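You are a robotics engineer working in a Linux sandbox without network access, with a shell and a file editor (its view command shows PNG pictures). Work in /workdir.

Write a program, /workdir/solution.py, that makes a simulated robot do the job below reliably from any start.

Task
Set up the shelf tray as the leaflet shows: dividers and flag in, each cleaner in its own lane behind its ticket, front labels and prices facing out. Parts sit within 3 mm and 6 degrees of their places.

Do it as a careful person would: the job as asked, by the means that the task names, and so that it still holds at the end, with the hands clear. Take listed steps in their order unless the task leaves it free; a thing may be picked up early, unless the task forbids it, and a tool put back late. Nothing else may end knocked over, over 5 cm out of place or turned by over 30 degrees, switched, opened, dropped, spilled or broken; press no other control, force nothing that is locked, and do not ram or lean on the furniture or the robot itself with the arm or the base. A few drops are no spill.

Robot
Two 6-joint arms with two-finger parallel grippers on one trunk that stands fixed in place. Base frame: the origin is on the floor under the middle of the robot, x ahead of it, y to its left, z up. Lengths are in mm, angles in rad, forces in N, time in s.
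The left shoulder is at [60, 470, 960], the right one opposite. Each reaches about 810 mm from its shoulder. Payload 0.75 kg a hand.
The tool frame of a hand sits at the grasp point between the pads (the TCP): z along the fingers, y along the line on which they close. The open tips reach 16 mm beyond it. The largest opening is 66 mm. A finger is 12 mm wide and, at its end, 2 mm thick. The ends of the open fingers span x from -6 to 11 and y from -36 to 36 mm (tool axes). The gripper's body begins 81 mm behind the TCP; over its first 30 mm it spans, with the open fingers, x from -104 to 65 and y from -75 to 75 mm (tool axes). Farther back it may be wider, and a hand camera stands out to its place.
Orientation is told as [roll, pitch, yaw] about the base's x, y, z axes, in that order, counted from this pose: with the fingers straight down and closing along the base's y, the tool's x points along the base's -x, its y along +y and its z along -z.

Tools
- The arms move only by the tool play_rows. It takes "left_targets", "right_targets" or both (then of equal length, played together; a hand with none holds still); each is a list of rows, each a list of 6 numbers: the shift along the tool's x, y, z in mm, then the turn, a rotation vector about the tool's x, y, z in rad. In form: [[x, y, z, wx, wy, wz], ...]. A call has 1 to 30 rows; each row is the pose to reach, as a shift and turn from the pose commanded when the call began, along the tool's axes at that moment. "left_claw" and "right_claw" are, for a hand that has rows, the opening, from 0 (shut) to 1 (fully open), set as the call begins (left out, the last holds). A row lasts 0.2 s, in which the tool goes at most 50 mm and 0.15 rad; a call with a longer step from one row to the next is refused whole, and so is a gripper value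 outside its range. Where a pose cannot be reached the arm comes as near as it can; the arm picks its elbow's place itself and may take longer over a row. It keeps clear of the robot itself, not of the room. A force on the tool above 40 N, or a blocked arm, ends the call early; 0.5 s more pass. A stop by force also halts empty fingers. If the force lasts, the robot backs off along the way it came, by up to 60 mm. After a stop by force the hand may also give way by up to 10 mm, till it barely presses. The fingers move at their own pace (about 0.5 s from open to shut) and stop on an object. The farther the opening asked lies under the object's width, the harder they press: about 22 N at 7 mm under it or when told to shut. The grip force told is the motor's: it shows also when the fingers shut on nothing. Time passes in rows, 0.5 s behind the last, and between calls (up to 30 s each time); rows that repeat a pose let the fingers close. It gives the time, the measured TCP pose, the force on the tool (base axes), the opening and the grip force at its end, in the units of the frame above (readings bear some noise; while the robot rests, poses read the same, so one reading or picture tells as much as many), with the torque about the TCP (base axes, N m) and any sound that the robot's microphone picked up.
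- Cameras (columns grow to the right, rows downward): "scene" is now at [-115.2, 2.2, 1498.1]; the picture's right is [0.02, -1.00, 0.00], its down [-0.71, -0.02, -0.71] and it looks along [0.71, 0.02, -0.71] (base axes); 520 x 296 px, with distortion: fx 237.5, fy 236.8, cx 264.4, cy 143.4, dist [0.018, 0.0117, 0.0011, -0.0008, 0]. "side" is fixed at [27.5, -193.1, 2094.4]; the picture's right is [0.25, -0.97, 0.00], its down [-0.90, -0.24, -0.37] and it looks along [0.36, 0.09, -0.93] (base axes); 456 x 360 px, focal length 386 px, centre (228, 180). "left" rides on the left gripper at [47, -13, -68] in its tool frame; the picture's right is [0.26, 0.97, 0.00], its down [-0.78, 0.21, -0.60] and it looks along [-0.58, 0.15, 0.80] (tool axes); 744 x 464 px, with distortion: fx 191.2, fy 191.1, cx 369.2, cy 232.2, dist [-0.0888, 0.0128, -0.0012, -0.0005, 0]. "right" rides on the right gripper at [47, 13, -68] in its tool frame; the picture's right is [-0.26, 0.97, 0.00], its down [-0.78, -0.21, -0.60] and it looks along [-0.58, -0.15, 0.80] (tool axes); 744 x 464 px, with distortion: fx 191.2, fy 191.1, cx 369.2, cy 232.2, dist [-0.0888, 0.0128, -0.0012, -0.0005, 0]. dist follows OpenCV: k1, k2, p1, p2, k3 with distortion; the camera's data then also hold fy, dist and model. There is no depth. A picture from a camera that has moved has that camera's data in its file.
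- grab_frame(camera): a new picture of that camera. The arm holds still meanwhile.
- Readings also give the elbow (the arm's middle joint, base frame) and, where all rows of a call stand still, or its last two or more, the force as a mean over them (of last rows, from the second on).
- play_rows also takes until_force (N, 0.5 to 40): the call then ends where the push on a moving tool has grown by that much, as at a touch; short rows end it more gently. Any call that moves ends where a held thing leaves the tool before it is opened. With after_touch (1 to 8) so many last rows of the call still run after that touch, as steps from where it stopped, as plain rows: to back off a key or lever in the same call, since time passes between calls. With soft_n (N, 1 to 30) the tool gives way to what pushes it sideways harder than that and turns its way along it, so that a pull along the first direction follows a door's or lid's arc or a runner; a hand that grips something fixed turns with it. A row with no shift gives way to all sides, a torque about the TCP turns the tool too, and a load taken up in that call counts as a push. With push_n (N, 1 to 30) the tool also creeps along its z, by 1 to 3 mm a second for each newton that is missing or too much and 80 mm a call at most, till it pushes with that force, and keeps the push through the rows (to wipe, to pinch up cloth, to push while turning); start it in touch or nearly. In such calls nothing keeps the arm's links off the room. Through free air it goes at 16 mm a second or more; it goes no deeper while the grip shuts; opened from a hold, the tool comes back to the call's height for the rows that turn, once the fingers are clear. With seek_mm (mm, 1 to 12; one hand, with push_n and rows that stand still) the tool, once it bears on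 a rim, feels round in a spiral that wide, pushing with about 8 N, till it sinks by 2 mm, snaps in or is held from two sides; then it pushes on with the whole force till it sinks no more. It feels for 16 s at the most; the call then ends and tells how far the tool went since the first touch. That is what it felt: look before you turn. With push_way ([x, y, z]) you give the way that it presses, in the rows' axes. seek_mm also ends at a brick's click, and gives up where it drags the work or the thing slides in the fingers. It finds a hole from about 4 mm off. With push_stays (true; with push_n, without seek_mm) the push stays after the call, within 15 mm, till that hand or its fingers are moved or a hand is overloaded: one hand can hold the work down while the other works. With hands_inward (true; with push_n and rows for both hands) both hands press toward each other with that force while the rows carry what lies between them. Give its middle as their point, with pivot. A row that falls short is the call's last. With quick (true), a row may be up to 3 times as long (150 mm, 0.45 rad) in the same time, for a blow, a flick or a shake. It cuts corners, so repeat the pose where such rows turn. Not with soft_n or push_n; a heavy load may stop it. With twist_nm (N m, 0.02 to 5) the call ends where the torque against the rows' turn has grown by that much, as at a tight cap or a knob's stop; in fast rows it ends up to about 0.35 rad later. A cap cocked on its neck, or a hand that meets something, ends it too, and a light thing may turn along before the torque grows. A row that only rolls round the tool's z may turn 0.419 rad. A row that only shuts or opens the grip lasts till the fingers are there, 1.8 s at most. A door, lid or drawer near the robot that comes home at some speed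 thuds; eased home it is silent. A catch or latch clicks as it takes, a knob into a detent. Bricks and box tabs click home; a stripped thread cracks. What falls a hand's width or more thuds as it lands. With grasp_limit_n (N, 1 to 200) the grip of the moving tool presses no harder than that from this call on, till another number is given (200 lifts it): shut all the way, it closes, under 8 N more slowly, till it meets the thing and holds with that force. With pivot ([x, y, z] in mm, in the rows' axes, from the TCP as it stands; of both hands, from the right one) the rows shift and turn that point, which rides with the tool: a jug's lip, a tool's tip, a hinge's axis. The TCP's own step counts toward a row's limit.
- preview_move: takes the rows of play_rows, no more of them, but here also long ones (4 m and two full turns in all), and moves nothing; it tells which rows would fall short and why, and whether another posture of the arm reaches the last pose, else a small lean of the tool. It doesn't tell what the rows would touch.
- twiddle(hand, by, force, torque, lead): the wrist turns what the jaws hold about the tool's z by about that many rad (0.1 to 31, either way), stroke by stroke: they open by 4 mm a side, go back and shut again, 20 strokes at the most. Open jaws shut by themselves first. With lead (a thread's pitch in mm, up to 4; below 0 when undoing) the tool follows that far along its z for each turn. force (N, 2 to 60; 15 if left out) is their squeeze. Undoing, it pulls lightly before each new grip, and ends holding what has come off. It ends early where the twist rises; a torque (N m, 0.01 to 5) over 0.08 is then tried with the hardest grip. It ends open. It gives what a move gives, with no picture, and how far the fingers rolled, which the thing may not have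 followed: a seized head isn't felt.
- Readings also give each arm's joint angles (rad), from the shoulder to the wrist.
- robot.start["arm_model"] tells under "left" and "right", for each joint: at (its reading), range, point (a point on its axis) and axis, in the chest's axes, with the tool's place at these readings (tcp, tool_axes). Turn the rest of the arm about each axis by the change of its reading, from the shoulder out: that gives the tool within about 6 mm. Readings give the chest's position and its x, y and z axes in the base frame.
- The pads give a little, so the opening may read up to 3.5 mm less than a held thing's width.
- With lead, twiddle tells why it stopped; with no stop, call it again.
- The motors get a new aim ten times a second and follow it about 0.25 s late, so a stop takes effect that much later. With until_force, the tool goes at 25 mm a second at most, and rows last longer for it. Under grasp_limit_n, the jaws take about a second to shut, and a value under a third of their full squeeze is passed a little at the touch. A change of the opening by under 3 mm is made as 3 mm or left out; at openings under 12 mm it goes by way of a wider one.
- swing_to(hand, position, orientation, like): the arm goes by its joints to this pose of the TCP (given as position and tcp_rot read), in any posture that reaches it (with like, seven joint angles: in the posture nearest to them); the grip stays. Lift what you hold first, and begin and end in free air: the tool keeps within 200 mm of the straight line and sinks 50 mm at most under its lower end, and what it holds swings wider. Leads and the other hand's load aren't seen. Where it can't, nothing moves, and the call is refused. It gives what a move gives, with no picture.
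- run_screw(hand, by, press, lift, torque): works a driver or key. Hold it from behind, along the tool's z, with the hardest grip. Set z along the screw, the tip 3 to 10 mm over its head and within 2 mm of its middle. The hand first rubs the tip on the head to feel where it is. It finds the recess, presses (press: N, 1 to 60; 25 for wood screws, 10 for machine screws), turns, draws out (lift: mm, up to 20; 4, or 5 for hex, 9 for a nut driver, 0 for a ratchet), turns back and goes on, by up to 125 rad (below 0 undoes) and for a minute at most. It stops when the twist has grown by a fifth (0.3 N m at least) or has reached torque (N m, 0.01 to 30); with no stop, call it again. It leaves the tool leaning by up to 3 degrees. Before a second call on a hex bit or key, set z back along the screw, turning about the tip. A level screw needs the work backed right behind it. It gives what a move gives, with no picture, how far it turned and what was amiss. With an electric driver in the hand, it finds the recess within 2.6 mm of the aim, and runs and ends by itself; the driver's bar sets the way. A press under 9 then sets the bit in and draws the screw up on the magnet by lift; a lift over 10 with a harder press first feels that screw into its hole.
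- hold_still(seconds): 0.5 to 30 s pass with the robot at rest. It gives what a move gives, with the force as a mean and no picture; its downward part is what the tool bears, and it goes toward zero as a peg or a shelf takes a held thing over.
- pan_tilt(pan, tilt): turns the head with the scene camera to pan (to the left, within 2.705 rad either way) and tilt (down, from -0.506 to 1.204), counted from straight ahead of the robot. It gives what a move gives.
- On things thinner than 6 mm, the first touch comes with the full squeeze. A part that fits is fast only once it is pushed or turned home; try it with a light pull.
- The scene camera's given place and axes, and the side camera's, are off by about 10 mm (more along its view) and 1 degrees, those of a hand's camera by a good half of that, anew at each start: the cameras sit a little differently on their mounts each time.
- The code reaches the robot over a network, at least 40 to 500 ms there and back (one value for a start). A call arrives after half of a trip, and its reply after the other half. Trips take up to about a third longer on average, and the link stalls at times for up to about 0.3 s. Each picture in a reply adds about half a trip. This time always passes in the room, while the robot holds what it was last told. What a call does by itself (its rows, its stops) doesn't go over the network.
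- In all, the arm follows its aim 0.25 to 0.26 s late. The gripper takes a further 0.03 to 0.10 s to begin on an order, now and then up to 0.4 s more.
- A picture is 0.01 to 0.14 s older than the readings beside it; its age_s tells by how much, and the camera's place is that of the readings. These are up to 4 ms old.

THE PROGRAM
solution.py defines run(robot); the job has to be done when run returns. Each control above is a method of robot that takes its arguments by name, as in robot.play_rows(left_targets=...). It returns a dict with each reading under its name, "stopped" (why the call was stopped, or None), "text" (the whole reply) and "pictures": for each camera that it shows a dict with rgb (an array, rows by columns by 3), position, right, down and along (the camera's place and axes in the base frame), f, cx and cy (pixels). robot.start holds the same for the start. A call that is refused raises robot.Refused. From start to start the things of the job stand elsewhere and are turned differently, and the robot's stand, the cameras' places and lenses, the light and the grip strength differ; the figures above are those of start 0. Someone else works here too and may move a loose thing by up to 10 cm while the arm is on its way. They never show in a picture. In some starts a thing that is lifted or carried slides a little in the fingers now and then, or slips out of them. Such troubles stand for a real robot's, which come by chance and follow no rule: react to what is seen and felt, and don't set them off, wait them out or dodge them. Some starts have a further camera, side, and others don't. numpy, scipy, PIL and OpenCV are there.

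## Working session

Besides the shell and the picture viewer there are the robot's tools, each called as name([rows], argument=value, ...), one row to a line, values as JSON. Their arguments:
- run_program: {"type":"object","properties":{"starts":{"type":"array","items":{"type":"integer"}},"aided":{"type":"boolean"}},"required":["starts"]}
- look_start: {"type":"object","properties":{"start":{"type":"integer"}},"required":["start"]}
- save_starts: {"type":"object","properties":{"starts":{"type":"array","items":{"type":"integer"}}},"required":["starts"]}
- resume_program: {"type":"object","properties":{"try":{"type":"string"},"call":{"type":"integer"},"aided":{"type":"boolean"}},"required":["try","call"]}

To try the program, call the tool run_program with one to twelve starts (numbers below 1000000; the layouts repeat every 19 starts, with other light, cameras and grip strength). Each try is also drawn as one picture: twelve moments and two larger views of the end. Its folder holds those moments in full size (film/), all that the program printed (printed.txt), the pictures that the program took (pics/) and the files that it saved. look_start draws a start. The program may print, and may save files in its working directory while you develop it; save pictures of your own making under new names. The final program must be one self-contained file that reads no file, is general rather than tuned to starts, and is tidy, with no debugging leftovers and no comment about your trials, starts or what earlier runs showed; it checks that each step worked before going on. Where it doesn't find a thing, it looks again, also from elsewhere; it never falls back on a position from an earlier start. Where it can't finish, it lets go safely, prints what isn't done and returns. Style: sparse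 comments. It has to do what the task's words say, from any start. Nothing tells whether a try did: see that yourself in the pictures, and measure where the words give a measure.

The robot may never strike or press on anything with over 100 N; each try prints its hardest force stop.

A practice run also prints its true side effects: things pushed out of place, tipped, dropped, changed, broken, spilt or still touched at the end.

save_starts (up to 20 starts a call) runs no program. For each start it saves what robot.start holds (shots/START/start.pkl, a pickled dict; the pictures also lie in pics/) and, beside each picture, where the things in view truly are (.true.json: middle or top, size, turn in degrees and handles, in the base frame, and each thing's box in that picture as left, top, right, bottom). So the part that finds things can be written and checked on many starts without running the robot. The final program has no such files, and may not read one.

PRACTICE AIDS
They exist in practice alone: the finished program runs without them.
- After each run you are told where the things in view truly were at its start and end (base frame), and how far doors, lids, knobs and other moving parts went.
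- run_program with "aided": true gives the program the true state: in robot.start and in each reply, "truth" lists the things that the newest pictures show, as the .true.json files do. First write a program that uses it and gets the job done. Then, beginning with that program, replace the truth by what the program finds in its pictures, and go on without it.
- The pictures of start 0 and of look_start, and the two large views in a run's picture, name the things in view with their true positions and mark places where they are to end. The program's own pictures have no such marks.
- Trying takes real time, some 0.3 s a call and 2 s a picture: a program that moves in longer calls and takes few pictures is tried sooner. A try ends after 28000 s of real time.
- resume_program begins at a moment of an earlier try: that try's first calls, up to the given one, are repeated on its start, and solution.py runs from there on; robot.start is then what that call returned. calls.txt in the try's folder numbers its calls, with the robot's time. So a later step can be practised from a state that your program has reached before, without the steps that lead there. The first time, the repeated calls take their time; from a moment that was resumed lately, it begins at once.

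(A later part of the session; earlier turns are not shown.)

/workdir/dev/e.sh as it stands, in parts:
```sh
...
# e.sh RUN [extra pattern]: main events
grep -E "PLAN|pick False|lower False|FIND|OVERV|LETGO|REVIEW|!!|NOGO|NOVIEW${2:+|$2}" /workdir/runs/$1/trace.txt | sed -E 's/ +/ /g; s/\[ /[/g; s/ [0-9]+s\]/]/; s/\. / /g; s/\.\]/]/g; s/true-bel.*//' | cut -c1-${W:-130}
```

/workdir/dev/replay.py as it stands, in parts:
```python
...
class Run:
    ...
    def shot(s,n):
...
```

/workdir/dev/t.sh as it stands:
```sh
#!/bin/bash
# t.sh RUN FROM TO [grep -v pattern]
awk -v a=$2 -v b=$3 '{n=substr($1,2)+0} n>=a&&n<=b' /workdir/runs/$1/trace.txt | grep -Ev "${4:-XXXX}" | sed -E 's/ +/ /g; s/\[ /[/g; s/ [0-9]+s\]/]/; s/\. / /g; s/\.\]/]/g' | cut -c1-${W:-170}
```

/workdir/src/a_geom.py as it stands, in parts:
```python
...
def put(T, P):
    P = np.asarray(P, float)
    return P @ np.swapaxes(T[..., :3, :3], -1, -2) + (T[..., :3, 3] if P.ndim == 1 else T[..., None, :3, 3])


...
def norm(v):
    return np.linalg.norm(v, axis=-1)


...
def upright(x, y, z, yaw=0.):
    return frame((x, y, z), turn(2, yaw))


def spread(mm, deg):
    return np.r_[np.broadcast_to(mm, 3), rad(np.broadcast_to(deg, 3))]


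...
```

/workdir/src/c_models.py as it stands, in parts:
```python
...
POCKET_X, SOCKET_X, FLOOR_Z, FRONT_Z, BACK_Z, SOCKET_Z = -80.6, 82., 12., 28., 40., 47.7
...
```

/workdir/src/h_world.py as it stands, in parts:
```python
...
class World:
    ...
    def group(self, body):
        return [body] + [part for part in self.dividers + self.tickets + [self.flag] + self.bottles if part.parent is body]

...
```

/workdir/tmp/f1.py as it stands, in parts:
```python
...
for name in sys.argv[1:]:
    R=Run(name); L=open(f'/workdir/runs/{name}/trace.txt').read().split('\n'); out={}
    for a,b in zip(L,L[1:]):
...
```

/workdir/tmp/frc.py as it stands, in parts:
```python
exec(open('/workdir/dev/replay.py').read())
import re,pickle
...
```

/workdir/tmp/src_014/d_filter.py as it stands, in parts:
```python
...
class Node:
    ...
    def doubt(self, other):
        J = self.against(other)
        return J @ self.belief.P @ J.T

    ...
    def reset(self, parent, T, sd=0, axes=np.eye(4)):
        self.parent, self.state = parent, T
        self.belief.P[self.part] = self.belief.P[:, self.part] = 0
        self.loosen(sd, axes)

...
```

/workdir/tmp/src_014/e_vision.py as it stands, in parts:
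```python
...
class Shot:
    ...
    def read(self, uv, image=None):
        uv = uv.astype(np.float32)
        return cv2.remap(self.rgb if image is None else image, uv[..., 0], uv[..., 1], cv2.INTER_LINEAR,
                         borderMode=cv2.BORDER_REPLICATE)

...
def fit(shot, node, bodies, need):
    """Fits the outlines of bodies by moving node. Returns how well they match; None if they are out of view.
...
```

```bash
cd /workdir && cat > dev/sc.py <<'EOF'
# sc.py < lines "start: tray x y yaw; 3 dividers; 4 tickets; flag; bathB floorB bleachB toilB toilF bleachF bathF" (x y yaw each)
import sys,numpy as np
L=(121.3,43.2,-43.7,-129.)
N='d1 d2 d3 teal yell purp gree flag bathB flooB bleaB toilB toilF bleaF bathF'.split()
G=np.array([(0,79.2),(0,7.2),(0,-95)]+[(-80.6,y) for y in L]+[(82,0),(20.5,L[1]),(24,L[2]),(30.5,L[3]),(21,L[0]),(-34,L[0]),(-30,L[3]),(-34.5,L[1])])
E=[]
for line in sys.stdin:
    if ':' not in line: continue
    k,r=line.split(':'); X=np.array(r.replace(';',' ').split(),float).reshape(-1,3); t,X=X[0],X[1:]
    a=np.radians(t[2]+90); c=t[:2].copy()
    for it in range(2):
        R=np.array([[np.cos(a),np.sin(a)],[-np.sin(a),np.cos(a)]]); e=(X[:,:2]-c)@R.T-G
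        A=[[1.5,0,0],[0,1.5,0],[0,0,60]]; b=[*(1.5*R@(t[:2]-c)),60*(np.radians(t[2]+90)-a)]
        for g,x in zip(G[:7],e[:7]): A+=[[.7,0,-.7*g[1]],[0,.7,.7*g[0]]]; b+=list(.7*x)
        s=np.linalg.lstsq(np.array(A,float),np.array(b),rcond=None)[0]; c=c+R.T@s[:2]; a+=s[2]
    R=np.array([[np.cos(a),np.sin(a)],[-np.sin(a),np.cos(a)]]); e=(X[:,:2]-c)@R.T-G; d=np.linalg.norm(e,axis=1); y=X[:,2]-np.degrees(a)+90; E.append(np.c_[e,y])
    print(k,f'worst {d.max():.1f} mm {np.abs(y).max():.1f} deg',' '.join(f'{n}({x[0]:.1f},{x[1]:.1f};{w:.0f})' for n,x,w in zip(N,e,y) if np.linalg.norm(x)>1.8 or abs(w)>2.5))
E=np.array(E); print(' '.join(f'{n}({m[0]:.1f},{m[1]:.1f};{m[2]:.1f})' for n,m in zip(N,E.mean(0))))
EOF
cat > tmp/e015.txt <<'EOF'
95: 494 -1 -87; 490 78 -87 494 6 -87 499 -95 -87; 407 116 -87 411 39 -87 416 -49 -87 420 -135 -87; 573 3 -87; 513 44 -87 520 -43 -87 531 -129 -87 509 122 -87 455 120 -86 471 -131 -86 457 41 -87
96: 501 55 -91; 503 134 -91 502 63 -91 501 -40 -91; 422 177 -91 421 99 -91 420 12 -91 420 -73 -91; 584 54 -91; 522 99 -91 525 12 -91 530 -74 -91 523 176 -90 468 177 -90 469 -74 -89 467 99 -89
97: 450 142 -90; 451 222 -90 450 149 -90 450 47 -90; 369 263 -90 370 185 -90 370 98 -90 370 13 -90; 532 142 -91; 469 186 -90 473 98 -90 480 13 -89 471 265 -90 416 263 -90 419 14 -89 415 186 -90
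98: 471 -23 -94; 477 56 -94 471 -15 -94 465 -117 -94; 399 104 -94 394 26 -94 388 -61 -94 382 -145 -94; 553 -28 -94; 494 19 -93 492 -67 -94 492 -153 -94 500 97 -93 445 102 -93 432 -148 -98 438 23 -95
99: 506 40 -83; 496 119 -83 504 48 -83 517 -54 -83; 411 152 -83 421 74 -83 431 -12 -83 441 -97 -83; 587 50 -84; 521 86 -84 536 0 -82 552 -83 -82 512 163 -84 458 157 -83 492 -92 -81 465 78 -84
100: 435 37 -88; 432 116 -88 435 44 -88 438 -57 -88; 350 155 -88 353 78 -88 357 -10 -88 360 -94 -88; 517 40 -88; 453 82 -87 460 -5 -87 470 -90 -87 451 160 -88 395 156 -88 411 -93 -86 399 79 -88
102: 353 -21 -93; 357 58 -93 354 -13 -93 350 -115 -93; 278 105 -93 275 26 -93 271 -60 -93 267 -146 -93; 435 -25 -93; 377 21 -93 375 -66 -93 377 -152 -92 381 99 -92 325 102 -93 317 -148 -93 322 24 -93
103: 390 103 -89; 388 182 -89 389 110 -89 391 8 -89; 307 223 -89 308 145 -89 310 58 -89 311 -27 -89; 471 104 -90; 410 146 -89 414 60 -89 423 -26 -89 408 223 -89 356 225 -88 362 -26 -87 356 146 -89
108: 453 59 -87; 449 138 -87 452 66 -87 458 -36 -87; 366 177 -87 370 99 -87 375 12 -87 378 -74 -87; 534 63 -87; 472 104 -87 479 16 -88 489 -68 -87 467 180 -87 413 178 -87 429 -71 -86 417 101 -87
110: 472 49 -92; 475 130 -92 473 57 -92 468 -46 -92; 397 175 -93 393 95 -92 390 10 -92 387 -77 -92; 554 46 -93; 495 93 -91 495 5 -92 496 -80 -93 498 169 -92 443 172 -93 437 -79 -91 438 94 -92
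111: 413 40 -89; 413 119 -89 413 47 -89 415 -55 -89; 330 160 -89 332 81 -89 333 -6 -89 335 -91 -89; 495 41 -89; 433 83 -88 438 -3 -88 445 -88 -93 432 161 -90 377 160 -89 386 -90 -87 377 83 -89
113: 510 97 -91; 512 177 -91 510 105 -91 507 3 -91; 432 220 -91 430 142 -91 428 56 -91 426 -30 -91; 592 95 -92; 531 141 -91 533 53 -91 537 -32 -92 532 218 -91 477 219 -92 478 -31 -90 476 142 -91
EOF
python3 dev/sc.py < tmp/e015.txt; python3 dev/score.py 015
```

```text
95 worst 2.9 mm 1.0 deg flag(-2.9,-0.2;0) toilF(1.4,1.5;1)
96 worst 1.2 mm 1.6 deg 
97 worst 1.8 mm 1.1 deg bathB(-1.6,0.8;-0)
98 worst 1.7 mm 4.0 deg bleaF(-0.4,1.3;-4)
99 worst 1.9 mm 2.2 deg bathF(-1.5,-1.1;-1)
100 worst 2.0 mm 1.9 deg toilF(-1.7,-1.0;-0)
102 worst 1.4 mm 0.6 deg 
103 worst 2.6 mm 2.1 deg toilF(2.3,1.2;1)
108 worst 1.6 mm 1.2 deg 
110 worst 1.6 mm 1.3 deg 
111 worst 1.3 mm 4.1 deg bleaB(-1.0,0.6;-4)
113 worst 1.7 mm 1.4 deg 
d1(0.2,0.1;0.0) d2(-0.1,0.2;0.0) d3(0.0,0.2;0.0) teal(-0.2,0.2;-0.1) yell(0.0,0.1;0.0) purp(0.2,0.1;0.0) gree(0.1,-0.0;0.0) flag(-0.4,-0.2;-0.4) bathB(0.0,0.4;0.3) flooB(-0.1,0.2;0.2) bleaB(-0.5,0.1;-0.2) toilB(-0.3,-0.2;0.1) toilF(-0.1,0.1;0.2) bleaF(0.0,0.1;0.9) bathF(-0.3,0.2;0.0)
015_start100 [757 p264 1567s] END cpu 262 {'hops': 23, 'find': 1, 'fitF': 4, 'jump': 10, 'over': 1}
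015_start102 [702 p246 1324s] END cpu 241 {'hops': 21, 'find': 1, 'noview': 1, 'fitF': 4, 'jump': 3, 'over': 1}
015_start103 [743 p256 1532s] END cpu 271 {'hops': 22, 'find': 2, 'noview': 1, 'fitF': 6, 'jump': 14, 'over': 1}
015_start108 [821 p277 1563s] END cpu 296 {'hops': 25, 'find': 2, 'fitF': 3, 'jump': 7, 'odd': 1, 'over': 1}
015_start110 [788 p274 1543s] END cpu 312 {'hops': 23, 'lowerF': 1, 'find': 1, 'fitF': 4, 'jump': 13, 'over': 1}
015_start111 [805 p272 1875s] END cpu 296 {'hops': 24, 'find': 3, 'fitF': 9, 'jump': 11, 'odd': 1, 'over': 1}
015_start113 [843 p286 1678s] END cpu 305 {'hops': 26, 'pickF': 1, 'find': 2, 'fitF': 4, 'jump': 13, 'over': 1}
015_start95 [804 p279 1572s] END cpu 303 {'hops': 24, 'find': 2, 'fitF': 1, 'jump': 9, 'over': 1}
015_start96 [854 p292 1885s] END cpu 292 {'hops': 25, 'find': 2, 'fitF': 4, 'jump': 8, 'over': 1}
015_start97 [769 p264 1492s] END cpu 293 {'hops': 23, 'inspF': 1, 'find': 2, 'fitF': 5, 'jump': 7, 'over': 1}
015_start98 [780 p259 1828s] END cpu 287 {'hops': 23, 'find': 2, 'fitF': 6, 'jump': 12, 'odd': 1, 'over': 1}
015_start99 [859 p297 1849s] END cpu 290 {'hops': 26, 'pickF': 1, 'find': 3, 'fitF': 5, 'jump': 13, 'over': 1}
```

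```bash
cd /workdir && grep -nE "flag" runs/015_start95/trace.txt | sed -E 's/ +/ /g' | cut -c1-170 | head -40; tail -5 runs/015_start95/trace.txt | cut -c1-200
```

```text
518:[381 p141 678s] PLAN flag left [ 534. 413. 1014.] az-1 t80u > [ 568. 0. 1018.] az3 t80u goal | tray 
522:[386 p142 700s] fit flag L141=0.51 [-0.1 0.2 0. 0.1 0.1 0. ] 
527:[390 p143 706s] fit flag L142=0.57 [-0.1 0.1 -0. 0.1 -0. -0.1] 
533:[396 p145 712s] fit flag R143=0.82 L144=0.49 [-0.4 0.1 0. 0. 0.1 -0.1] 
538:[400 p147 723s] fit flag R145=0.52 L146=0.78 [ 0.6 0.1 0.3 0. -0. 0.4] 
542:[403 p149 726s] fit flag R147=0.64 L148=0.79 [-0.2 0. -0.1 0. 0. 0.2] 
550:[409 p151 736s] fit flag R149=0.67 L150=0.71 [-0.3 -0. -0.2 0. 0. 0. ] 
557:[414 p153 742s] fit flag R151=0.76 L152=0.61 [ 0.1 0.3 0.3 1.1 0. -0.9] 
558:[414 p153 742s] RELEASED flag [-0.3 0.1 0. 0.8 -0.1 -0.4] | tray 
1080:[800 p278 1538s] fit flag L274=0.59 L275=0.81 R276=0.32 R277=0.56 JUMP L274=0.71 L275=0.9 R276=0.61 R277=0.89 [-4.8 0.7 0.2 -0.6 -0.1 1.9] 
1089:[800 p278 1538s] REVIEW ['flag'] 
1097: end flag [-5.3 0.8 0.4 0.3 -0.4 1.4] 
1106:[800 p278 1538s] FIND flag
1109:[802 p279 1563s] fit flag L278=0.92 [ 0.3 -0.1 0.1 -0. -0.1 -0.2] 
[802 p279 1563s]     fit tray L278=0.73  [-0.3  0.6  0.1  0.   0.   0.2] 
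[802 p279 1563s]     fit flag L278=0.92  [ 0.3 -0.1  0.1 -0.  -0.1 -0.2] 
[803 p279 1570s]   go left [ 225.  520. 1210.] az10 t25u ok [ 0.3 -0.1 -0.  -0.1  0.  -0.1] bow 1
[804 p279 1572s]   go right [ 225. -520. 1210.] az-10 t25u ok [-0.2 -1.  -0.1 -0.1  0.   0.1] bow 1
[804 p279 1572s] END cpu 303 [('left', array([ 0.3, -0.1, -0.2, -1.3,  0.1,  0.7]), array([-0.2,  0.1,  0.2]), array([ 54.6,  -6.3, -74.2]), array([-0. ,  0.1,  0.1,  0. , -0.1, -0.2])), ('right', arr
```

```bash
cd /workdir && W=170 dev/t.sh 015_start95 396 415; W=170 dev/t.sh 015_start95 800 802; cat dev/replay.py | cut -c1-220
```

```text
[396 p145] fit holder R143=0.77 L144=None [0.5 -0.1 0 0 -0 0.2] 
[396 p145] fit flag R143=0.82 L144=0.49 [-0.4 0.1 0 0 0.1 -0.1] 
[396 p145] inspect True vs place [146.7 289.8 56.8 -0.2 0.4 -3.5] sd [1.1 1.8 0.9 0.3 0.3 0.7] gap 12.9 | tray 
[396 p145] pick True gap 12.9
[398 p145] go left [568 0 1078] az3 t80u ok [-2.9 1.5 -0.4 -0.2 -0 0.1] bow -1
[400 p147] fit tray R145=0.72 L146=None [-0.1 0 -0 0 0 -0 ] 
[400 p147] fit flag R145=0.52 L146=0.78 [0.6 0.1 0.3 0 -0 0.4] 
[400 p147] inspect True vs place [2.1 2 63.1 0.2 0 0.7] sd [0.5 1.1 0.6 0.3 0.2 0.5] gap 12.8 | tray 
[401 p147] glide l [567.3 0.1 1062.5] miss [-0.8 -0 0.2] [0 -0.1 0.1] F [6.3 -9.3 -1 ] 
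[403 p149] fit tray R147=0.7 L148=None [-0 0 -0 0 -0 0] 
[403 p149] fit flag R147=0.64 L148=0.79 [-0.2 0 -0.1 0 0 0.2] 
[403 p149] inspect True vs place [-0.5 0.4 44.8 0.2 -0.1 0.2] sd [0.5 1 0.6 0.3 0.2 0.4] gap 12.8 | tray 
[404 p149] glide l [567.3 0.1 1058.1] miss [-0.1 0.4 0.4] [0.1 -0 0.1] F [7.2 -11.6 -1 ] 
[405 p149] glide l [567.3 0.1 1050.6] miss [-0.4 -0 -1.4] [0.2 0.1 0.3] F [-0.6 -1.6 1.6] T
[406 p149] glide l [567.3 0.1 1045.6] miss [-0.2 0.1 -1.6] [0 0 0.2] F [-0.2 -0.8 1.7] T
[407 p149] glide l [567.3 0.1 1015.9] miss [-1 -0.6 2.2] [-0.1 -0.6 0.7] F [-2.9 3.4 4.6] T
[407 p149] foot [0.3 1 0.3]
[409 p151] fit tray R149=0.67 L150=0.8 [0.4 0.6 0.9 0.1 -0 -0 ] 
[409 p151] fit flag R149=0.67 L150=0.71 [-0.3 -0 -0.2 0 0 0 ] 
[409 p151] inspect True vs place [-0 0.5 -0.3 0.6 -0.6 0.1] sd [0.5 0.6 0.6 0.2 0.2 0.4] gap 12.8 | tray 
[409 p151] lower True
[410 p151] grip left 40 -> 39.8
[411 p151] glide l [544.4 -1.4 1019.2] miss [-0.5 -0.1 0.7] [-0.2 -0.2 0.1] F [8.2 -12 -2.7] T
[412 p151] glide l [495.4 -3.2 1026.2] miss [-0.9 -0.1 0.6] [-0.1 -0.1 0.1] F [5.2 -12 -1.7] T
[414 p153] fit tray R151=0.71 L152=0.5 JUMP L152=0.51 R151=0.72 [-1.8 0.4 0.1 0.2 -0.1 -0.8] 
[414 p153] fit flag R151=0.76 L152=0.61 [0.1 0.3 0.3 1.1 0 -0.9] 
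[414 p153] RELEASED flag [-0.3 0.1 0 0.8 -0.1 -0.4] | tray 
[414 p153] PLAN toilet cleaner right [490 -523 1026] az73 t35u > [469 -35 1034] az62 t35u stand tray [-31 -43.7] | tray 
[415 p153] go left [368 57 1079] az-45 t50u ok [0.8 1.7 -1 -0 -0 0.2] bow 1
[800 p278] go right [225 -520 1210] az-10 t25u ok [-1.3 -0.2 -0.5 -0.1 0.1 0.1] bow 1
[800 p278] fit tray L274=0.62 L275=0.75 R276=0.77 R277=0.77 [0.7 0.5 0.3 0.2 -0.1 -0.1] 
[800 p278] fit divider L274=None L275=0.83 R276=0.76 R277=0.8 [0.2 0.3 -0.1 -0 0.1 -0.1] 
[800 p278] fit divider L274=0.63 L275=0.76 R276=0.73 R277=0.84 [-0 -0.1 -0 0 0 0 ] 
[800 p278] fit divider L274=0.8 L275=0.78 R276=None R277=0.79 [-0 0 0 -0 0 0] 
[800 p278] fit green ticket L274=None L275=0.77 R276=0.89 R277=0.67 [0.1 -0.1 0.1 -0 0.1 0.1] 
[800 p278] fit purple ticket L274=0.39 L275=0.7 R276=0.66 R277=0.74 [0.1 -0.1 0 0 0.1 0.1] 
[800 p278] fit yellow ticket L274=0.68 L275=0.87 R276=0.69 R277=0.91 [0 0.2 0 -0.1 0 -0 ] 
[800 p278] fit teal ticket L274=0.29 L275=0.81 R276=0.64 R277=0.84 JUMP L274=0.44 L275=0.81 R276=0.61 R277=0.86 [-0.3 0.1 0.8 0.1 -0.2 0.1] 
[800 p278] fit flag L274=0.59 L275=0.81 R276=0.32 R277=0.56 JUMP L274=0.71 L275=0.9 R276=0.61 R277=0.89 [-4.8 0.7 0.2 -0.6 -0.1 1.9] 
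[800 p278] fit toilet cleaner L274=0.4 L275=0.57 R276=None R277=0.66 JUMP R277=0.71 R276=None L275=0.58 L274=0.42 [-0 0.5 -0.2 0.1 0.1 -0.3] lead 45
[800 p278] fit bathroom cleaner L274=0.61 L275=0.73 R276=None R277=0.7 [0 -0 -0.1 -0 -0 -0.1] lead 45
[800 p278] fit floor cleaner L274=0.48 L275=0.68 R276=0.79 R277=0.67 JUMP L274=0.67 L275=0.78 R276=0.81 R277=0.77 [0.6 -0.6 -0.3 0 -0.1 1.1] lead 45
[800 p278] fit bleach L274=None L275=None R276=0.86 R277=None [0.2 -0.1 -0 -0 -0 -0.7] lead 45
[800 p278] fit toilet cleaner L274=0.44 L275=0.65 R276=0.71 R277=0.66 [-0.2 0.1 0.1 0 0 0.2] lead 45
[800 p278] fit bathroom cleaner L274=0.79 L275=0.82 R276=0.87 R277=0.73 [0 -0.1 -0.2 -0 -0.1 0.2] lead 45
[800 p278] fit floor cleaner L274=0.58 L275=0.82 R276=0.75 R277=0.86 [-0.5 -0.4 0 -0.1 0 -0.2] lead 45
[800 p278] fit bleach L274=0.77 L275=0.78 R276=0.46 R277=0.72 [-0.2 -0.1 -0 -0 0 -0 ] lead 34
[800 p278] REVIEW ['flag'] 
[800 p278] FIND flag
[801 p278] go left [480 32 1147] az-15 t50u ok [-0.4 -0.2 -0.5 0.2 -0 0 ] bow 1
[802 p279] fit tray L278=0.73 [-0.3 0.6 0.1 0 0 0.2] 
[802 p279] fit flag L278=0.92 [0.3 -0.1 0.1 -0 -0.1 -0.2] 
exec(open('/workdir/dev/lab.py').read())
class Rob:
    class Refused(Exception): pass
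    def __init__(s,start): s.start=start
def read_log(name):
    F=open(f'/workdir/runs/{name}/log.pkl','rb'); x=pickle.load(F)
    if isinstance(x,dict): return x
    d=dict(start=x[1],log=[],snaps=[])
    while True:
        try: k,v=pickle.load(F)
        except Exception: return d
        d['log' if k=='log' else 'snaps'].append(v)
class Run:
    def __init__(s,name):
        s.name=name; s.d=read_log(name); s.files=sorted(glob.glob(f'/workdir/runs/{name}/pics/*.png'),key=lambda p:int(os.path.basename(p).split('_')[0])); s.files=[p for p in s.files if '/000_' not in p]; s.job=Job(Rob(
    def truth(s,n):
        for k in range(s.snaps[n]['log'],-1,-1):
            if s.log[k][2].get('truth'): return s.log[k][2]['truth']
    def shot(s,n):
        j,sn=s.job,s.snaps[n]; N=j.belief.nodes
        j.belief.load(sn['states']); j.belief.P=sn['P'].astype(float)
        for node,p,name in zip(N,sn['parents'],sn['names']):
            node.parent=None if p is None else N[p]
            if name and name!=node.name: node.name=name; node.shape=Shape(ticket_pieces(TICKETS.get(name.split()[0],WHITE)))
        j.known[:]=[N[i] for i in sn['known']]; j.tickets=[N[i] for i in sn['tickets']]
        for b,f in zip(j.bottles,sn['facing']): b.facing=f.copy()
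        for a,v in zip(j.arms,sn['arms']):
            a.__dict__.update(v); a.held=None if v['held'] is None else N[v['held']]
        arm=dict(L=j.left,R=j.right,S=None)[sn['who']]; lens=N[sn['lens']]
        pic=s.log[sn['log']][2]['pictures'][arm.side if arm else 'scene']
        if 'rgb' not in pic: pic=dict(pic,rgb=cv2.imread(s.files[n])[...,::-1])
        sh=Shot(pic,lens,j.known); sh.raw=pic['rgb']; sh.arm=arm
        for each in j.arms: sh.hands+=each.fingers(lens,inv(each.camera.state)) if each is arm else each.fingers(None,each.pose())+[Body(None,'hand',HAND,None,each.pose())]
        return sh
    def true_of(s,n,part,anchor=None):
        """true pose of a part, carried over to the believed frame through the tray"""
        T=s.truth(n); key=part.name.split()[0]; tr=[t for t in T if 'tray' in t['name']]; c=[t for t in T if key in t['name']]
        if not tr or not c: return None
        A=s.job.tray.pose()@inv(true_pose(tr[0])); P=[A@true_pose(t) for t in c]; P=min(P,key=lambda P:norm(P[:3,3]-part.pose()[:3,3]))
        return P if norm(P[:3,3]-part.pose()[:3,3])<25 else None
def crop(im,sh,body,S=2,m=25):
    uv=sh.pixel(put(body.pose(),body.shape.corners)); uv=uv[uv[:,0]>-999]; a=np.maximum(uv.min(0)-m,0).astype(int); b=np.minimum(uv.max(0)+m,sh.size).astype(int)
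    return im[a[1]*S:b[1]*S,a[0]*S:b[0]*S]
def tile(ims,path,H=420,W=1500):
    rows=[[]]
    for im in ims:
        k=min(H/im.shape[0],W/2/im.shape[1]); im=cv2.resize(im,None,fx=k,fy=k,interpolation=cv2.INTER_AREA); im=np.pad(im,((0,H+2-im.shape[0]),(0,3),(0,0)))
        if sum(x.shape[1] for x in rows[-1])+im.shape[1]>W: rows.append([])
        rows[-1].append(im)
    rows=[np.hstack(r) for r in rows]; w=max(r.shape[1] for r in rows)
    cv2.imwrite(path,np.vstack([np.pad(r,((0,0),(0,w-r.shape[1]),(0,0))) for r in rows])[...,::-1])
class Set(Run):
    def __init__(s,name):
        s.items=pickle.load(open(f'/workdir/tmp/set_{name}.pkl','rb')); s.job=Job(Rob(s.items[0]['start'])); s.snaps={}; s.log={}; s.T={}
        for it in s.items: s.snaps[it['n']]=it['snap']; s.log[it['snap']['log']]=(0,0,dict(pictures=dict(left=it['pic'],right=it['pic']))); s.T[it['n']]=it['truth']
    def truth(s,n): return s.T[n]
    def __iter__(s):
        for it in s.items: sh=s.shot(it['n']); yield it['n'],sh,s.job.belief.nodes[it['b']]
```

View /workdir/runs/015_start95/film.png

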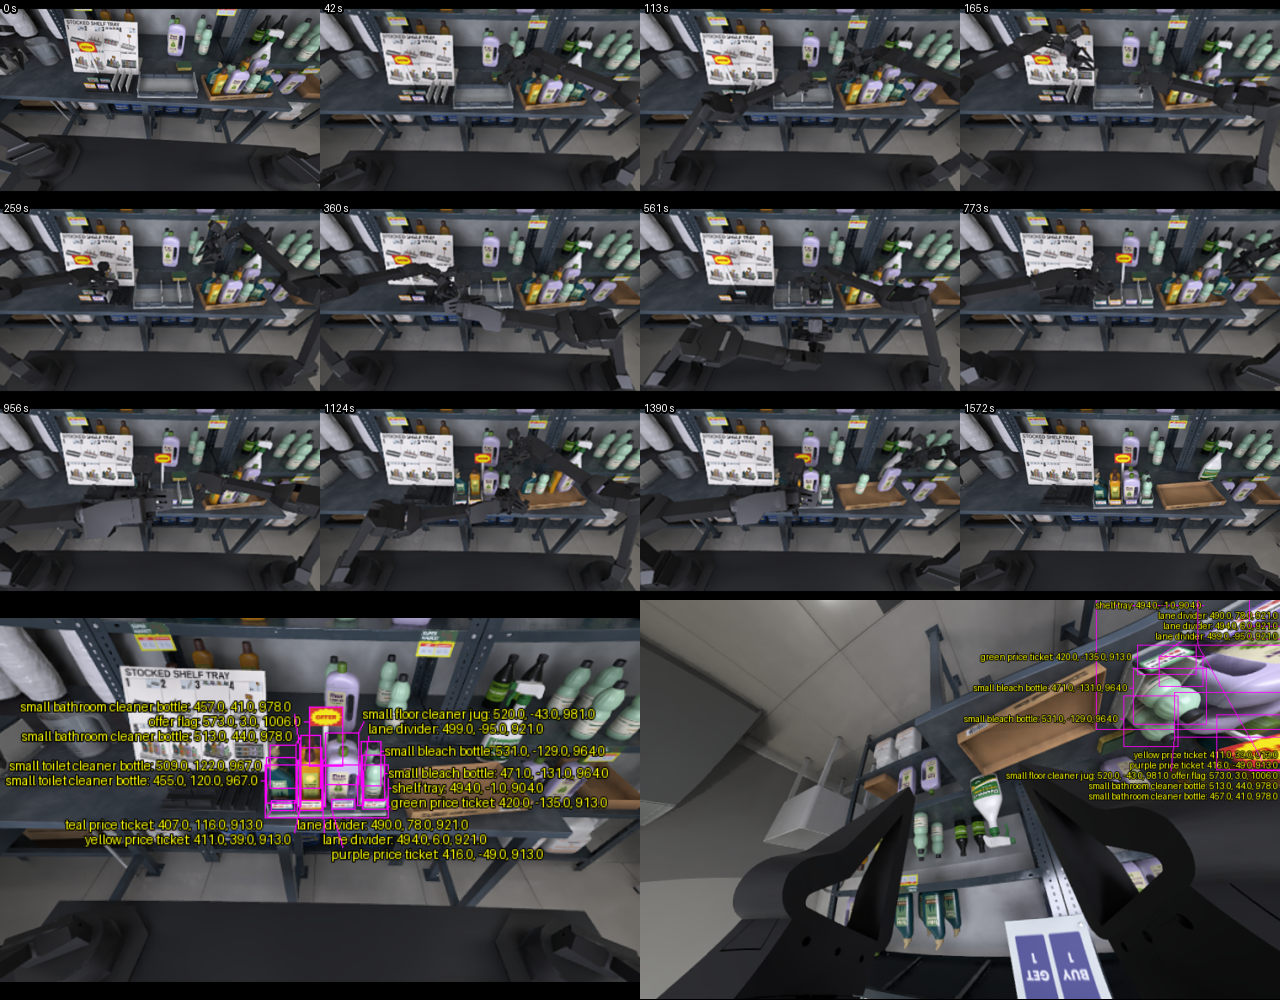

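```bash
cd /workdir && cat > tmp/flagt.py <<'EOF'
exec(open('/workdir/dev/replay.py').read())
import re
np.set_printoptions(precision=1,suppress=True,linewidth=200)
name=sys.argv[1]; R=Run(name); j=R.job
L=open(f'/workdir/runs/{name}/trace.txt').read()
n0=int(re.findall(r' p(\d+) .*RELEASED flag',L)[-1])-2
plans=[(int(a),b) for a,b in re.findall(r' p(\d+) .*PLAN (\w+ ?\w* \w+)',L)]
for n in range(n0,len(R.snaps)):
    sh=R.shot(n); f=j.flag
    if f.parent is not j.tray: continue
    parts=[p for p in j.group(j.tray) if p in j.known and p is not f]
    q=fit(sh,j.tray,parts,.5)
    if not q or q<.5: continue
    f.reset(j.tray,upright(SOCKET_X,0,FLOOR_Z),spread(.3,(1.5,1.5,1)))
    q2=fit(sh,f,[f],.5)
    if q2 and q2>.5:
        sd=np.degrees(np.sqrt(np.diag(f.doubt(j.tray)))[3:5])
        if sd[1]<.7: print(n,[p for a,p in plans if a<=n][-1],round(q2,2),put(f.state,(0,0,117))[:2]-(SOCKET_X,0),sd)
EOF
OMP_NUM_THREADS=1 python3 tmp/flagt.py 015_start95 | awk 'NR<25 || NR%4==0'
```

```text
151 flag left 0.76 [-2.  -0.6] [1.4 0.2]
152 flag left 0.75 [-1.7 -3.5] [0.2 0.3]
153 toilet cleaner right 0.51 [ 0.4 -0.1] [1.4 0.6]
155 toilet cleaner right 0.95 [-3.  -3.6] [0.4 0.7]
157 toilet cleaner right 0.95 [-2.6 -3.5] [0.4 0.7]
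158 toilet cleaner right 0.77 [-1.  -3.4] [0.2 0.4]
159 toilet cleaner right 0.96 [-2.5 -3.7] [0.4 0.7]
162 toilet cleaner right 0.76 [-1.9 -0.1] [0.4 0.5]
163 toilet cleaner left 0.87 [-1.8 -0.6] [0.2 0.5]
164 toilet cleaner left 0.88 [-2.4 -0.4] [0.2 0.4]
166 toilet cleaner left 0.92 [-1.9 -0.4] [0.2 0.3]
168 toilet cleaner left 0.8 [-1.8 -1.7] [0.5 0.4]
172 toilet cleaner left 0.83 [-2.1 -0.5] [0.6 0.6]
188 bathroom cleaner right 0.92 [-2.3 -0.5] [0.2 0.2]
190 bathroom cleaner right 0.82 [-1.9 -0.2] [0.2 0.2]
192 bathroom cleaner right 0.97 [-2.4 -0.2] [0.2 0.2]
193 floor cleaner right 0.61 [-1.8  0.6] [1.1 0.5]
194 floor cleaner right 0.53 [-1.8  0.6] [1.2 0.6]
196 floor cleaner right 0.57 [-1.9  0.9] [1.2 0.6]
200 floor cleaner right 0.8 [-2.8  0.1] [0.4 0.3]
202 floor cleaner right 0.71 [-2.2  1.3] [0.3 0.3]
208 bleach right 0.78 [-2.8  1.4] [0.3 0.3]
212 bleach right 0.8 [-2.   0.9] [0.5 0.5]
222 toilet cleaner right 0.74 [-3.8  2.2] [0.8 0.5]
243 bathroom cleaner right 0.55 [-2.2  0.4] [1.2 0.5]
262 floor cleaner right 0.91 [-2.1  0.1] [0.2 0.4]
274 bleach right 0.56 [-2.6 -0.8] [0.6 0.4]
278 bleach right 0.96 [-2.6 -0.6] [0.2 0.3]
```

```bash
cd /workdir && for r in 011 012 013 014; do python3 dev/score.py $r v | grep -o "flag([^)]*)" | tr '\n' ' '; echo; done; cat src/e_vision.py | sed -n 95,229p; cat src/d_filter.py
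```

```text
            local = put(inv(T), eye)
            k, A, B, out = body.shape.outline(local)
            run = np.r_[0, np.cumsum(norm(unit(A - local) - unit(B - local)) * shot.f[0] / pitch)]
            at = np.arange(.5, run[-1])
            i = np.searchsorted(run, at) - 1
            t = ((at - run[i]) / (run[i + 1] - run[i]))[:, None]
            parts.append((put(T, A[i] + t * (B - A)[i]), out[i] @ T[:3, :3].T, body.shape.colours[body.shape.owner[k[i]]],
                          np.full(len(i), shot.bodies.index(body)), k[i], t))
        self.P, self.out, self.colour, self.body, self.edge, self.t = map(np.concatenate, zip(*parts))
        self.uv = shot.pixel(self.P)
        self.keep(shot.inside(self.uv) & np.isfinite(self.colour[:, 0]))
        J = np.stack([shot.pixel(self.P + .01 * e) - self.uv for e in np.eye(3)], -1) * 100
        along = unit(np.einsum('nij,nj->ni', J, np.cross(self.P - eye, self.out)))
        self.normal = along[:, ::-1] * [-1, 1]
        self.normal *= np.sign(np.einsum('ni,nij,nj->n', self.normal, J, self.out))[:, None]
        self.gain = np.einsum('ni,nij->nj', self.normal, J)
        aside = self.out * (1.3 / np.maximum(norm(self.gain), .05))[:, None]
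        depth, hit, colour = (a.reshape(3, len(aside), *a.shape[1:])
                              for a in shot.cast(np.vstack([self.P - aside, self.P + aside, self.P + 3 * aside])))
        same = (hit == self.body) & (colour == self.colour).all(2)
        front = depth < norm(self.P - eye) - 5 * norm(aside) - 1
        covered = front[1] | front[2] & (hit[2] != self.body) | np.isnan(colour[1, :, 0])
        self.contrast, self.open = apart(tone(np.nan_to_num(colour[1])), tone(self.colour)), hit[1] < 0
        self.keep(same[0] & ~same[1] & ~covered)
        self.keep(np.unique(np.linspace(0, len(self.P) - 1, min(most, len(self.P))).astype(int)))

    def keep(self, which):
        self.__dict__ = {name: value[which] for name, value in self.__dict__.items()}

    def rows(self, T):
        """Outward shift of each point, in pixels, for a small step of the frame T."""
        g = self.gain @ T[:3, :3]
        return np.hstack([g, np.cross(put(inv(T), self.P), g)])

    def evidence(self, shot, reach):
        """Offsets across the outline; edge strength at each, and how well the colours there agree."""
        d = np.arange(-reach, reach + .25, .5)
        line = self.uv[:, None] + d[:, None] * self.normal[:, None]
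        side = (self.normal[:, ::-1] * [-1.3, 1.3])[:, None]
        profile = (shot.read(line) + shot.read(line + side) + shot.read(line - side)) / 3
        strength = 2 * norm(gaussian_filter1d(profile @ OPPONENT, 1.3, axis=1, order=1))
        seen, wanted = np.pad(tone(profile), ((0, 0), (3, 3), (0, 0)), 'edge'), tone(self.colour)[:, None].astype(np.float32)
        D, E = unlike(seen, wanted), apart(seen, wanted)
        agree = (unit(E[:, 6:] - E[:, :-6]) * unit(self.contrast)[:, None]).sum(2)
        sure = np.clip(1.6 * norm(self.contrast) - .4, 0, 1)[:, None]
        gate = .6 * (1 - sure) + sure * np.clip(.2 + agree, 0, 1)
        gate = np.maximum(gate, self.open[:, None] * np.clip(.35 + .7 * (D[:, 6:] - D[:, :-6]), 0, 1))
        return d, strength, np.exp(-D[:, :-6] ** 2 / 6) * gate

    def match(self, shot, width):
        """Offset of the likeliest edge near each point, and the trust in it."""
        d, G, gate = self.evidence(shot, 2 * width + 3)
        worth = np.tanh(G / 6) ** 2 * gate
        peak = (G[:, 1:-1] >= G[:, :-2]) & (G[:, 1:-1] > G[:, 2:])
        score = (worth * G ** .3 * np.exp(-.5 * (d / (1.5 * width + .5)) ** 2))[:, 1:-1] * peak
        i, k = np.arange(len(G)), score.argmax(1) + 1
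        a, b, c = G[i, k - 1], G[i, k], G[i, k + 1]
        return d[k] + .5 * np.clip(.5 * (a - c) / np.minimum(a - 2 * b + c, -1e-6), -1, 1), worth[i, k] * peak[i, k - 1]


def sweep(d, S, J, tries=1200):
    """Cross-entropy search for the x, standard normal beforehand, that maximises the mean of S_i(J_i x)."""
    mean, L, best = np.zeros(J.shape[1]), np.eye(J.shape[1]), np.zeros(J.shape[1])
    rows = np.arange(len(S)) * S.shape[1]
    for _ in range(8):
        w = max(np.sqrt(((J @ L) ** 2).sum(1).mean()) / 2.5, 1.2)
        wide = gaussian_filter1d(maximum_filter1d(S, int(w) * 2 + 1, axis=1), w * .7, axis=1)
        wide[:, 0] = wide[:, -1] = wide.mean(1)
        X = mean + RNG.standard_normal((tries, len(mean))) @ L.T
        X[0] = best
        k = np.clip(((X @ J.T).astype(np.float32) - d[0]) * 2 + .5, 0, len(d) - 1).astype(np.int32)
        top = X[np.argsort(.003 * (X ** 2).sum(1) - wide.ravel()[k + rows].mean(1))[:tries // 25]]
        best, mean, L = top[0], top.mean(0), np.linalg.cholesky(1.3 * np.cov(top.T) + .03 * L @ L.T)
        if w == 1.2:
            break
    return mean


def settle(shot, node, bodies, before, G, L):
    """One descent from the present belief; None if too little is in view."""
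    x, scale, blurs = np.zeros(6), 1., []
    for stage in ('sweep', 'sweep', 1.5, 1., .7):
        node.belief.load(before, G @ x)
        if stage == 'sweep' and blurs and blurs[0] < 3:
            continue
        outline = Outline(shot, bodies, 3, 260 if stage == 'sweep' else 600)
        if len(outline.P) < 14:
            return None
        A, gain = outline.rows(node.pose()) @ L, norm(outline.gain)
        if stage == 'sweep':
            blurs.append(np.percentile(norm(A), 90) * scale)
            if blurs[-1] > 1.2:
                d, strength, gate = outline.evidence(shot, min(70, int(3 * blurs[-1]) + 4))
                x = x + scale * sweep(d, np.tanh(strength / 8) * gate, A * scale)
            scale = min(.35, 4 / blurs[-1] * scale)
            continue
        r, trust = outline.match(shot, stage)
        A, e = np.c_[A, SWELL * np.hypot(1, gain)], np.zeros(7)  # the last unknown is a swelling of the whole outline
        for _ in range(3):
            w = trust / (1 + ((r - A @ e) / (.6 * stage)) ** 2) ** 2 / (.5 + (.35 * gain) ** 2)
            H = (A.T * w) @ A
            e = np.linalg.solve(H + np.eye(7), A.T @ (w * r) - np.r_[x, 0])
        x, r = x + e[:6], r - A @ e
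    H = H[:6, :6] - np.outer(H[:6, 6], H[:6, 6]) / (H[6, 6] + 1)
    expected = np.clip(norm(outline.contrast) - .4, .15, 1)
    met = np.minimum(1, 1.6 * trust) * (np.abs(r) < 1 + .2 * gain)
    return Match((expected * met).sum() / (expected.sum() + 2) * (x @ x < 45), x, H,
                 put(inv(node.pose()), outline.P.mean(0)), blurs[0])


def fit(shot, node, bodies, need):
    """Fits the outlines of bodies by moving node. Returns how well they match; None if they are out of view.

    The filter takes the best of a few descents in, if the match is as good as needed.
    """
    belief, found = node.belief, []
    before, J = belief.save(), node.against(shot.camera)
    L = np.linalg.cholesky(J @ belief.P @ J.T + np.diag(spread(.01, .005) ** 2))
    for _ in range(4):
        new = settle(shot, node, bodies, before, belief.P @ J.T @ inv(L).T, L)
        if new is None:
            break
        again = found and norm(new.step - best.step) < .5
        found.append(new)
        best = max(found, key=lambda match: match.quality - .003 * match.step @ match.step)
        if again or new.blur < 3 or best.quality > .8:
            break
    belief.load(before)
    if not found:
        return None
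    if best.quality >= need:
        floor = inv(L) @ adjoint(frame(best.middle)) * spread(.25, .12)
        soften = inv(np.eye(6) + best.information @ floor @ floor.T)
        belief.absorb(inv(L) @ J, soften @ best.information, soften @ (best.information + np.eye(6)) @ best.step)
    return best.quality


# ---------------------------------------------------------------- filter

class Belief:
    """Joint covariance of the small errors of all nodes."""

    def __init__(self):
        self.P, self.nodes = np.zeros((0, 0)), []

    def add(self, node, sd):
        n = len(self.P)
        self.P = np.pad(self.P, (0, len(sd)))
        self.P[n:, n:] = np.diag(np.square(sd))
        self.nodes.append(node)
        return slice(n, len(self.P))

    def save(self):
        return [node.state for node in self.nodes]

    def load(self, states, change=None):
        for node, state in zip(self.nodes, states):
            node.state = state
            if change is not None:
                node.nudge(change[node.part])

    def snapshot(self):
        return self.save(), self.P.copy()

    def restore(self, snapshot):
        self.load(snapshot[0])
        self.P = snapshot[1].copy()

    def absorb(self, J, H, b):
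        """Takes in a measurement of J x with information H and gradient b."""
        G = self.P @ J.T @ inv(np.eye(len(J)) + H @ J @ self.P @ J.T)
        self.load(self.save(), G @ b)
        self.P = self.P - G @ H @ J @ self.P
        self.P = (self.P + self.P.T) / 2


class Node:
    """A frame with an uncertain pose on its parent."""

    def __init__(self, belief, parent, T, sd):
        self.belief, self.parent, self.state = belief, parent, T
        self.part = belief.add(self, sd) if belief else None

    def pose(self):
        return self.parent.pose() @ self.state if self.parent else self.state

    def jacobian(self):
        J = self.parent.jacobian() if self.parent else np.zeros((6, len(self.belief.P)))
        J[:, self.part] += adjoint(self.pose())
        return J

    def against(self, other):
        """Jacobian of this node's pose relative to another, in its own axes."""
        return adjoint(inv(self.pose())) @ (self.jacobian() - (other.jacobian() if other else 0))

    def doubt(self, other):
        J = self.against(other)
        return J @ self.belief.P @ J.T

    def nudge(self, x):
        self.state = self.state @ step(x)

    def loosen(self, sd, axes=np.eye(4)):
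        A = adjoint(axes) * sd
        self.belief.P[self.part, self.part] += A @ A.T

    def reset(self, parent, T, sd=0, axes=np.eye(4)):
        self.parent, self.state = parent, T
        self.belief.P[self.part] = self.belief.P[:, self.part] = 0
        self.loosen(sd, axes)

    def pass_to(self, parent):
        A = np.eye(len(self.belief.P))
        A[self.part] = self.against(parent)
        self.belief.P = A @ self.belief.P @ A.T
        self.state, self.parent = (inv(parent.pose()) if parent else np.eye(4)) @ self.pose(), parent

    def pin(self, T, sd, axes=np.eye(4)):
        """Takes in that the pose on the parent is T, to within sd."""
        H = np.diag(1 / np.square(sd))
        self.belief.absorb(adjoint(inv(axes)) @ self.against(self.parent), H, H @ unstep(inv(self.state @ axes) @ T @ axes))


class Body(Node):
    def __init__(self, belief, name, shape, parent=None, T=np.eye(4), sd=np.zeros(6)):
        super().__init__(belief, parent, T, sd)
        self.name, self.shape = name, shape

    @property
    def need(self):
        """The share of its outline that has to show in a picture; less for things of little contrast."""
        return {'holder': .4, 'carton': .4, 'toilet cleaner': .4, 'flag': .35, 'teal ticket': .3}.get(self.name, .5)
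```

```bash
cd /workdir && for r in 011 012 013 014; do python3 dev/score.py $r v | grep -o "flagB([^)]*)" | tr '\n' ' '; echo; done; grep -h -B12 "RELEASED flag" runs/01[45]*/trace.txt | grep -E "inspect|RELEASED" | sed -E 's/ +/ /g; s/sd.*//; s/true-bel.*//; s/\| tray//' | cut -c1-90 | paste - - | cut -c1-170
```

```text
flagB(-3,0,1;0) flagB(0,0,0;0) flagB(-1,-0,0;1) flagB(22,611,-3;1) flagB(-1,-0,0;-1) flagB(-2,0,1;0) flagB(0,-0,0;-1) flagB(-0,-0,0;-1) 
flagB(-0,0,0;0) flagB(-67,425,-4;5) flagB(0,-0,0;-1) flagB(0,-1,0;-1) flagB(0,-0,0;0) flagB(0,-0,0;0) flagB(0,-0,0;0) flagB(-64,420,-4;1) flagB(-0,0,0;-1) flagB(-1,-0,0;-1) flagB(-38,424,-4;-3) flagB(-0,-0,0;-1) 
flagB(-0,0,0;-1) flagB(0,-0,0;-1) flagB(0,-0,0;0) flagB(-1,-1,0;0) flagB(2,-0,1;0) flagB(-1,-0,0;0) flagB(-2,-0,1;0) flagB(-0,0,0;-1) flagB(0,-1,0;0) flagB(0,-1,0;0) flagB(0,-0,0;-1) flagB(-0,1,0;0) 
[420 p140 771s] inspect True vs place [ 0.3 -0. 0.5 0.3 0.1 -0.6] 	[425 p142 778s] RELEASED flag [-0.1 -0. 0. 0.2 -0. -0.3] 
[488 p161 963s] inspect True vs place [-0.2 -0.6 0. 0.1 0.1 -0.2] 	[493 p163 970s] RELEASED flag [-0.4 -0.1 -0.1 0.3 -1.1 -0.7] 
[519 p173 1009s] inspect True vs place [-0.3 0.9 0.4 0.2 0.9 -0.2] 	[524 p175 1017s] RELEASED flag [-1. -0.5 0.6 1.6 1.4 1.5] 
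[551 p185 1058s] inspect True vs place [ 0.1 -0.7 0.2 0.2 -0. -0. ] 	[556 p187 1065s] RELEASED flag [-0.1 -0. 0. 0.2 0.2 0.2] 
[434 p140 768s] inspect True vs place [ 0. -0.5 0.5 0.1 0.1 -0.4] 	[439 p142 774s] RELEASED flag [-0.6 -1.6 0.3 -0.4 -1.2 0.3] 
[464 p152 805s] inspect True vs place [-0.2 0.6 -1.1 -0. 0. 0.2] 	[469 p154 811s] RELEASED flag [-0.1 0.1 0. 0. 0. 0.7] 
[432 p149 943s] inspect True vs place [-0.4 -0.5 0.3 0. 0.8 0.1] 	[437 p151 951s] RELEASED flag [-0.1 0.1 0. 0. 0. 0.1] 
[517 p173 946s] inspect True vs place [-0.5 -0.1 0.2 -0.6 0.1 0.2] 	[522 p175 953s] RELEASED flag [-0. 0. -0. 0.2 0.9 0.1] 
[441 p145 782s] inspect True vs place [ 0.1 -0.1 0.5 -0. -0.1 -0.1] 	[446 p147 788s] RELEASED flag [-0.1 -0.2 0.4 -0. -1. -0.6] 
[473 p157 824s] inspect True vs place [ 0.3 -0.1 0.1 0.1 0.2 -0.2] 	[478 p159 830s] RELEASED flag [-0.1 0.1 -0. -0. 0.1 0.1] 
[426 p140 904s] inspect True vs place [-0.7 -0.4 0.5 -0.1 0.2 -0.3] 	[431 p142 911s] RELEASED flag [-0.7 0.5 0.4 0.2 -0.8 -0.6] 
[456 p152 953s] inspect True vs place [ 0.4 -0.1 0.5 0.1 -0.3 -0.3] 	[461 p154 961s] RELEASED flag [ 0.4 -0.5 0.5 0. -1.2 0.4] 
[495 p169 992s] inspect True vs place [-0.7 -0.8 0.9 -0.3 0.2 -0.4] 	[500 p171 1000s] RELEASED flag [-0.2 -0.2 0. 0.2 -0.1 -0.1] 
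[361 p125 638s] inspect True vs place [-0.1 -0.4 0.9 -0.3 -0.2 -0.2] 	[366 p127 644s] RELEASED flag [-0.1 -0. 0. 0.2 0. 0. ] 
[390 p125 780s] inspect True vs place [-0.4 -0.9 0.2 0.3 -0. -0.2] 	[395 p127 787s] RELEASED flag [-1.6 -1.8 0.2 -0.1 0.7 -1.5] 
[424 p137 837s] inspect True vs place [-0.1 -0.9 -0.1 -0.4 -0.1 -0.2] 	[429 p139 843s] RELEASED flag [-0.2 -0.3 0. 0.1 0. 0. ] 
[485 p162 908s] inspect True vs place [-0.4 -0.7 0.3 -0.1 -0. -0.4] 	[490 p164 914s] RELEASED flag [-1.5 -1.4 -0.2 -0.2 0.3 -0.3] 
[519 p176 927s] inspect True vs place [-0.8 0.1 -0.4 0. 0.3 0.1] 	[524 p178 934s] RELEASED flag [-0. 0.2 -0. 0.1 0. 0.1] 
[347 p127 678s] inspect True vs place [-0.1 -0.5 0.7 -0.1 -0.1 -0.2] 	[352 p129 686s] RELEASED flag [-0.1 -0.2 0. 0. 0.1 0.2]  
[344 p127 619s] inspect True vs place [-0.3 -0.7 0.4 0.2 -0.2 -0.2] 	[349 p129 625s] RELEASED flag [-0.4 0.2 0.6 0.5 -1.4 -0.3]  
[373 p139 657s] inspect True vs place [-0.5 -0.4 0.2 0.1 0.1 -0.5] 	[378 p141 663s] RELEASED flag [-0.3 -0.2 -0. 0.2 -0.2 0.1]  
[313 p115 593s] inspect True vs place [-0.4 -0.4 -0.2 -0.3 0. 0.5] 	[318 p117 600s] RELEASED flag [-1.5 -1.3 1. -0.5 0.8 -0.1]  
[343 p127 635s] inspect True vs place [ 0. 0.4 -0.7 0.1 -0.1 0.2] 	[348 p129 642s] RELEASED flag [-0.2 0.1 -0. -0.1 0.3 -0.1]  
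[348 p127 612s] inspect True vs place [-0.2 -0.3 0.8 -0.2 -0.1 0.2] 	[353 p129 619s] RELEASED flag [ 0. 0. 0. -0. 0.2 0.2]  
[368 p135 659s] inspect True vs place [-0.5 -1.2 0.1 0.2 0.2 -0.3] 	[373 p137 665s] RELEASED flag [-0.3 -0.2 0. 0. -0.1 -0.1]  
[357 p127 789s] inspect True vs place [-0.4 -0. 1.3 -0.2 0.1 0.5] 	[362 p129 797s] RELEASED flag [-0. -0. 0. 0.2 0.1 0.2]  
[321 p117 581s] inspect True vs place [-0.3 -0.9 0.3 -0.1 0. -0.1] 	[326 p119 587s] RELEASED flag [-0. 0.1 0. 0.2 0.1 -0.2]  
[409 p151 736s] inspect True vs place [-0. 0.5 -0.3 0.6 -0.6 0.1] 	[414 p153 742s] RELEASED flag [-0.3 0.1 0. 0.8 -0.1 -0.4]  
[380 p139 776s] inspect True vs place [ 0.2 0. -0.1 0.1 -0.1 0.1] 	[385 p141 784s] RELEASED flag [-0.1 0. -0. 0.2 0.4 0.2]  
[316 p115 566s] inspect True vs place [ 0.7 0. 0.1 0. -0.1 0.2] 	[321 p117 572s] RELEASED flag [ 0. -0. 0. 0.3 0.2 -0.2]  
[362 p129 817s] inspect True vs place [-0.7 0.3 0.1 0.2 0.2 0.2] 	[367 p131 826s] RELEASED flag [-0.3 -0. 0. 0.3 -0.1 0.2]  
[395 p143 815s] inspect True vs place [ 0.3 0. -0.7 -0. 0. 0.1] 	[400 p145 822s] RELEASED flag [ 0.7 2.1 -0.8 0.4 -0.1 0.3]  
[427 p155 870s] inspect True vs place [ 0.4 0.8 -0.5 0.2 -0.1 -0.1] 	[432 p157 878s] RELEASED flag [-0.1 0.1 -0. 0.1 0. -0.1]  
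```

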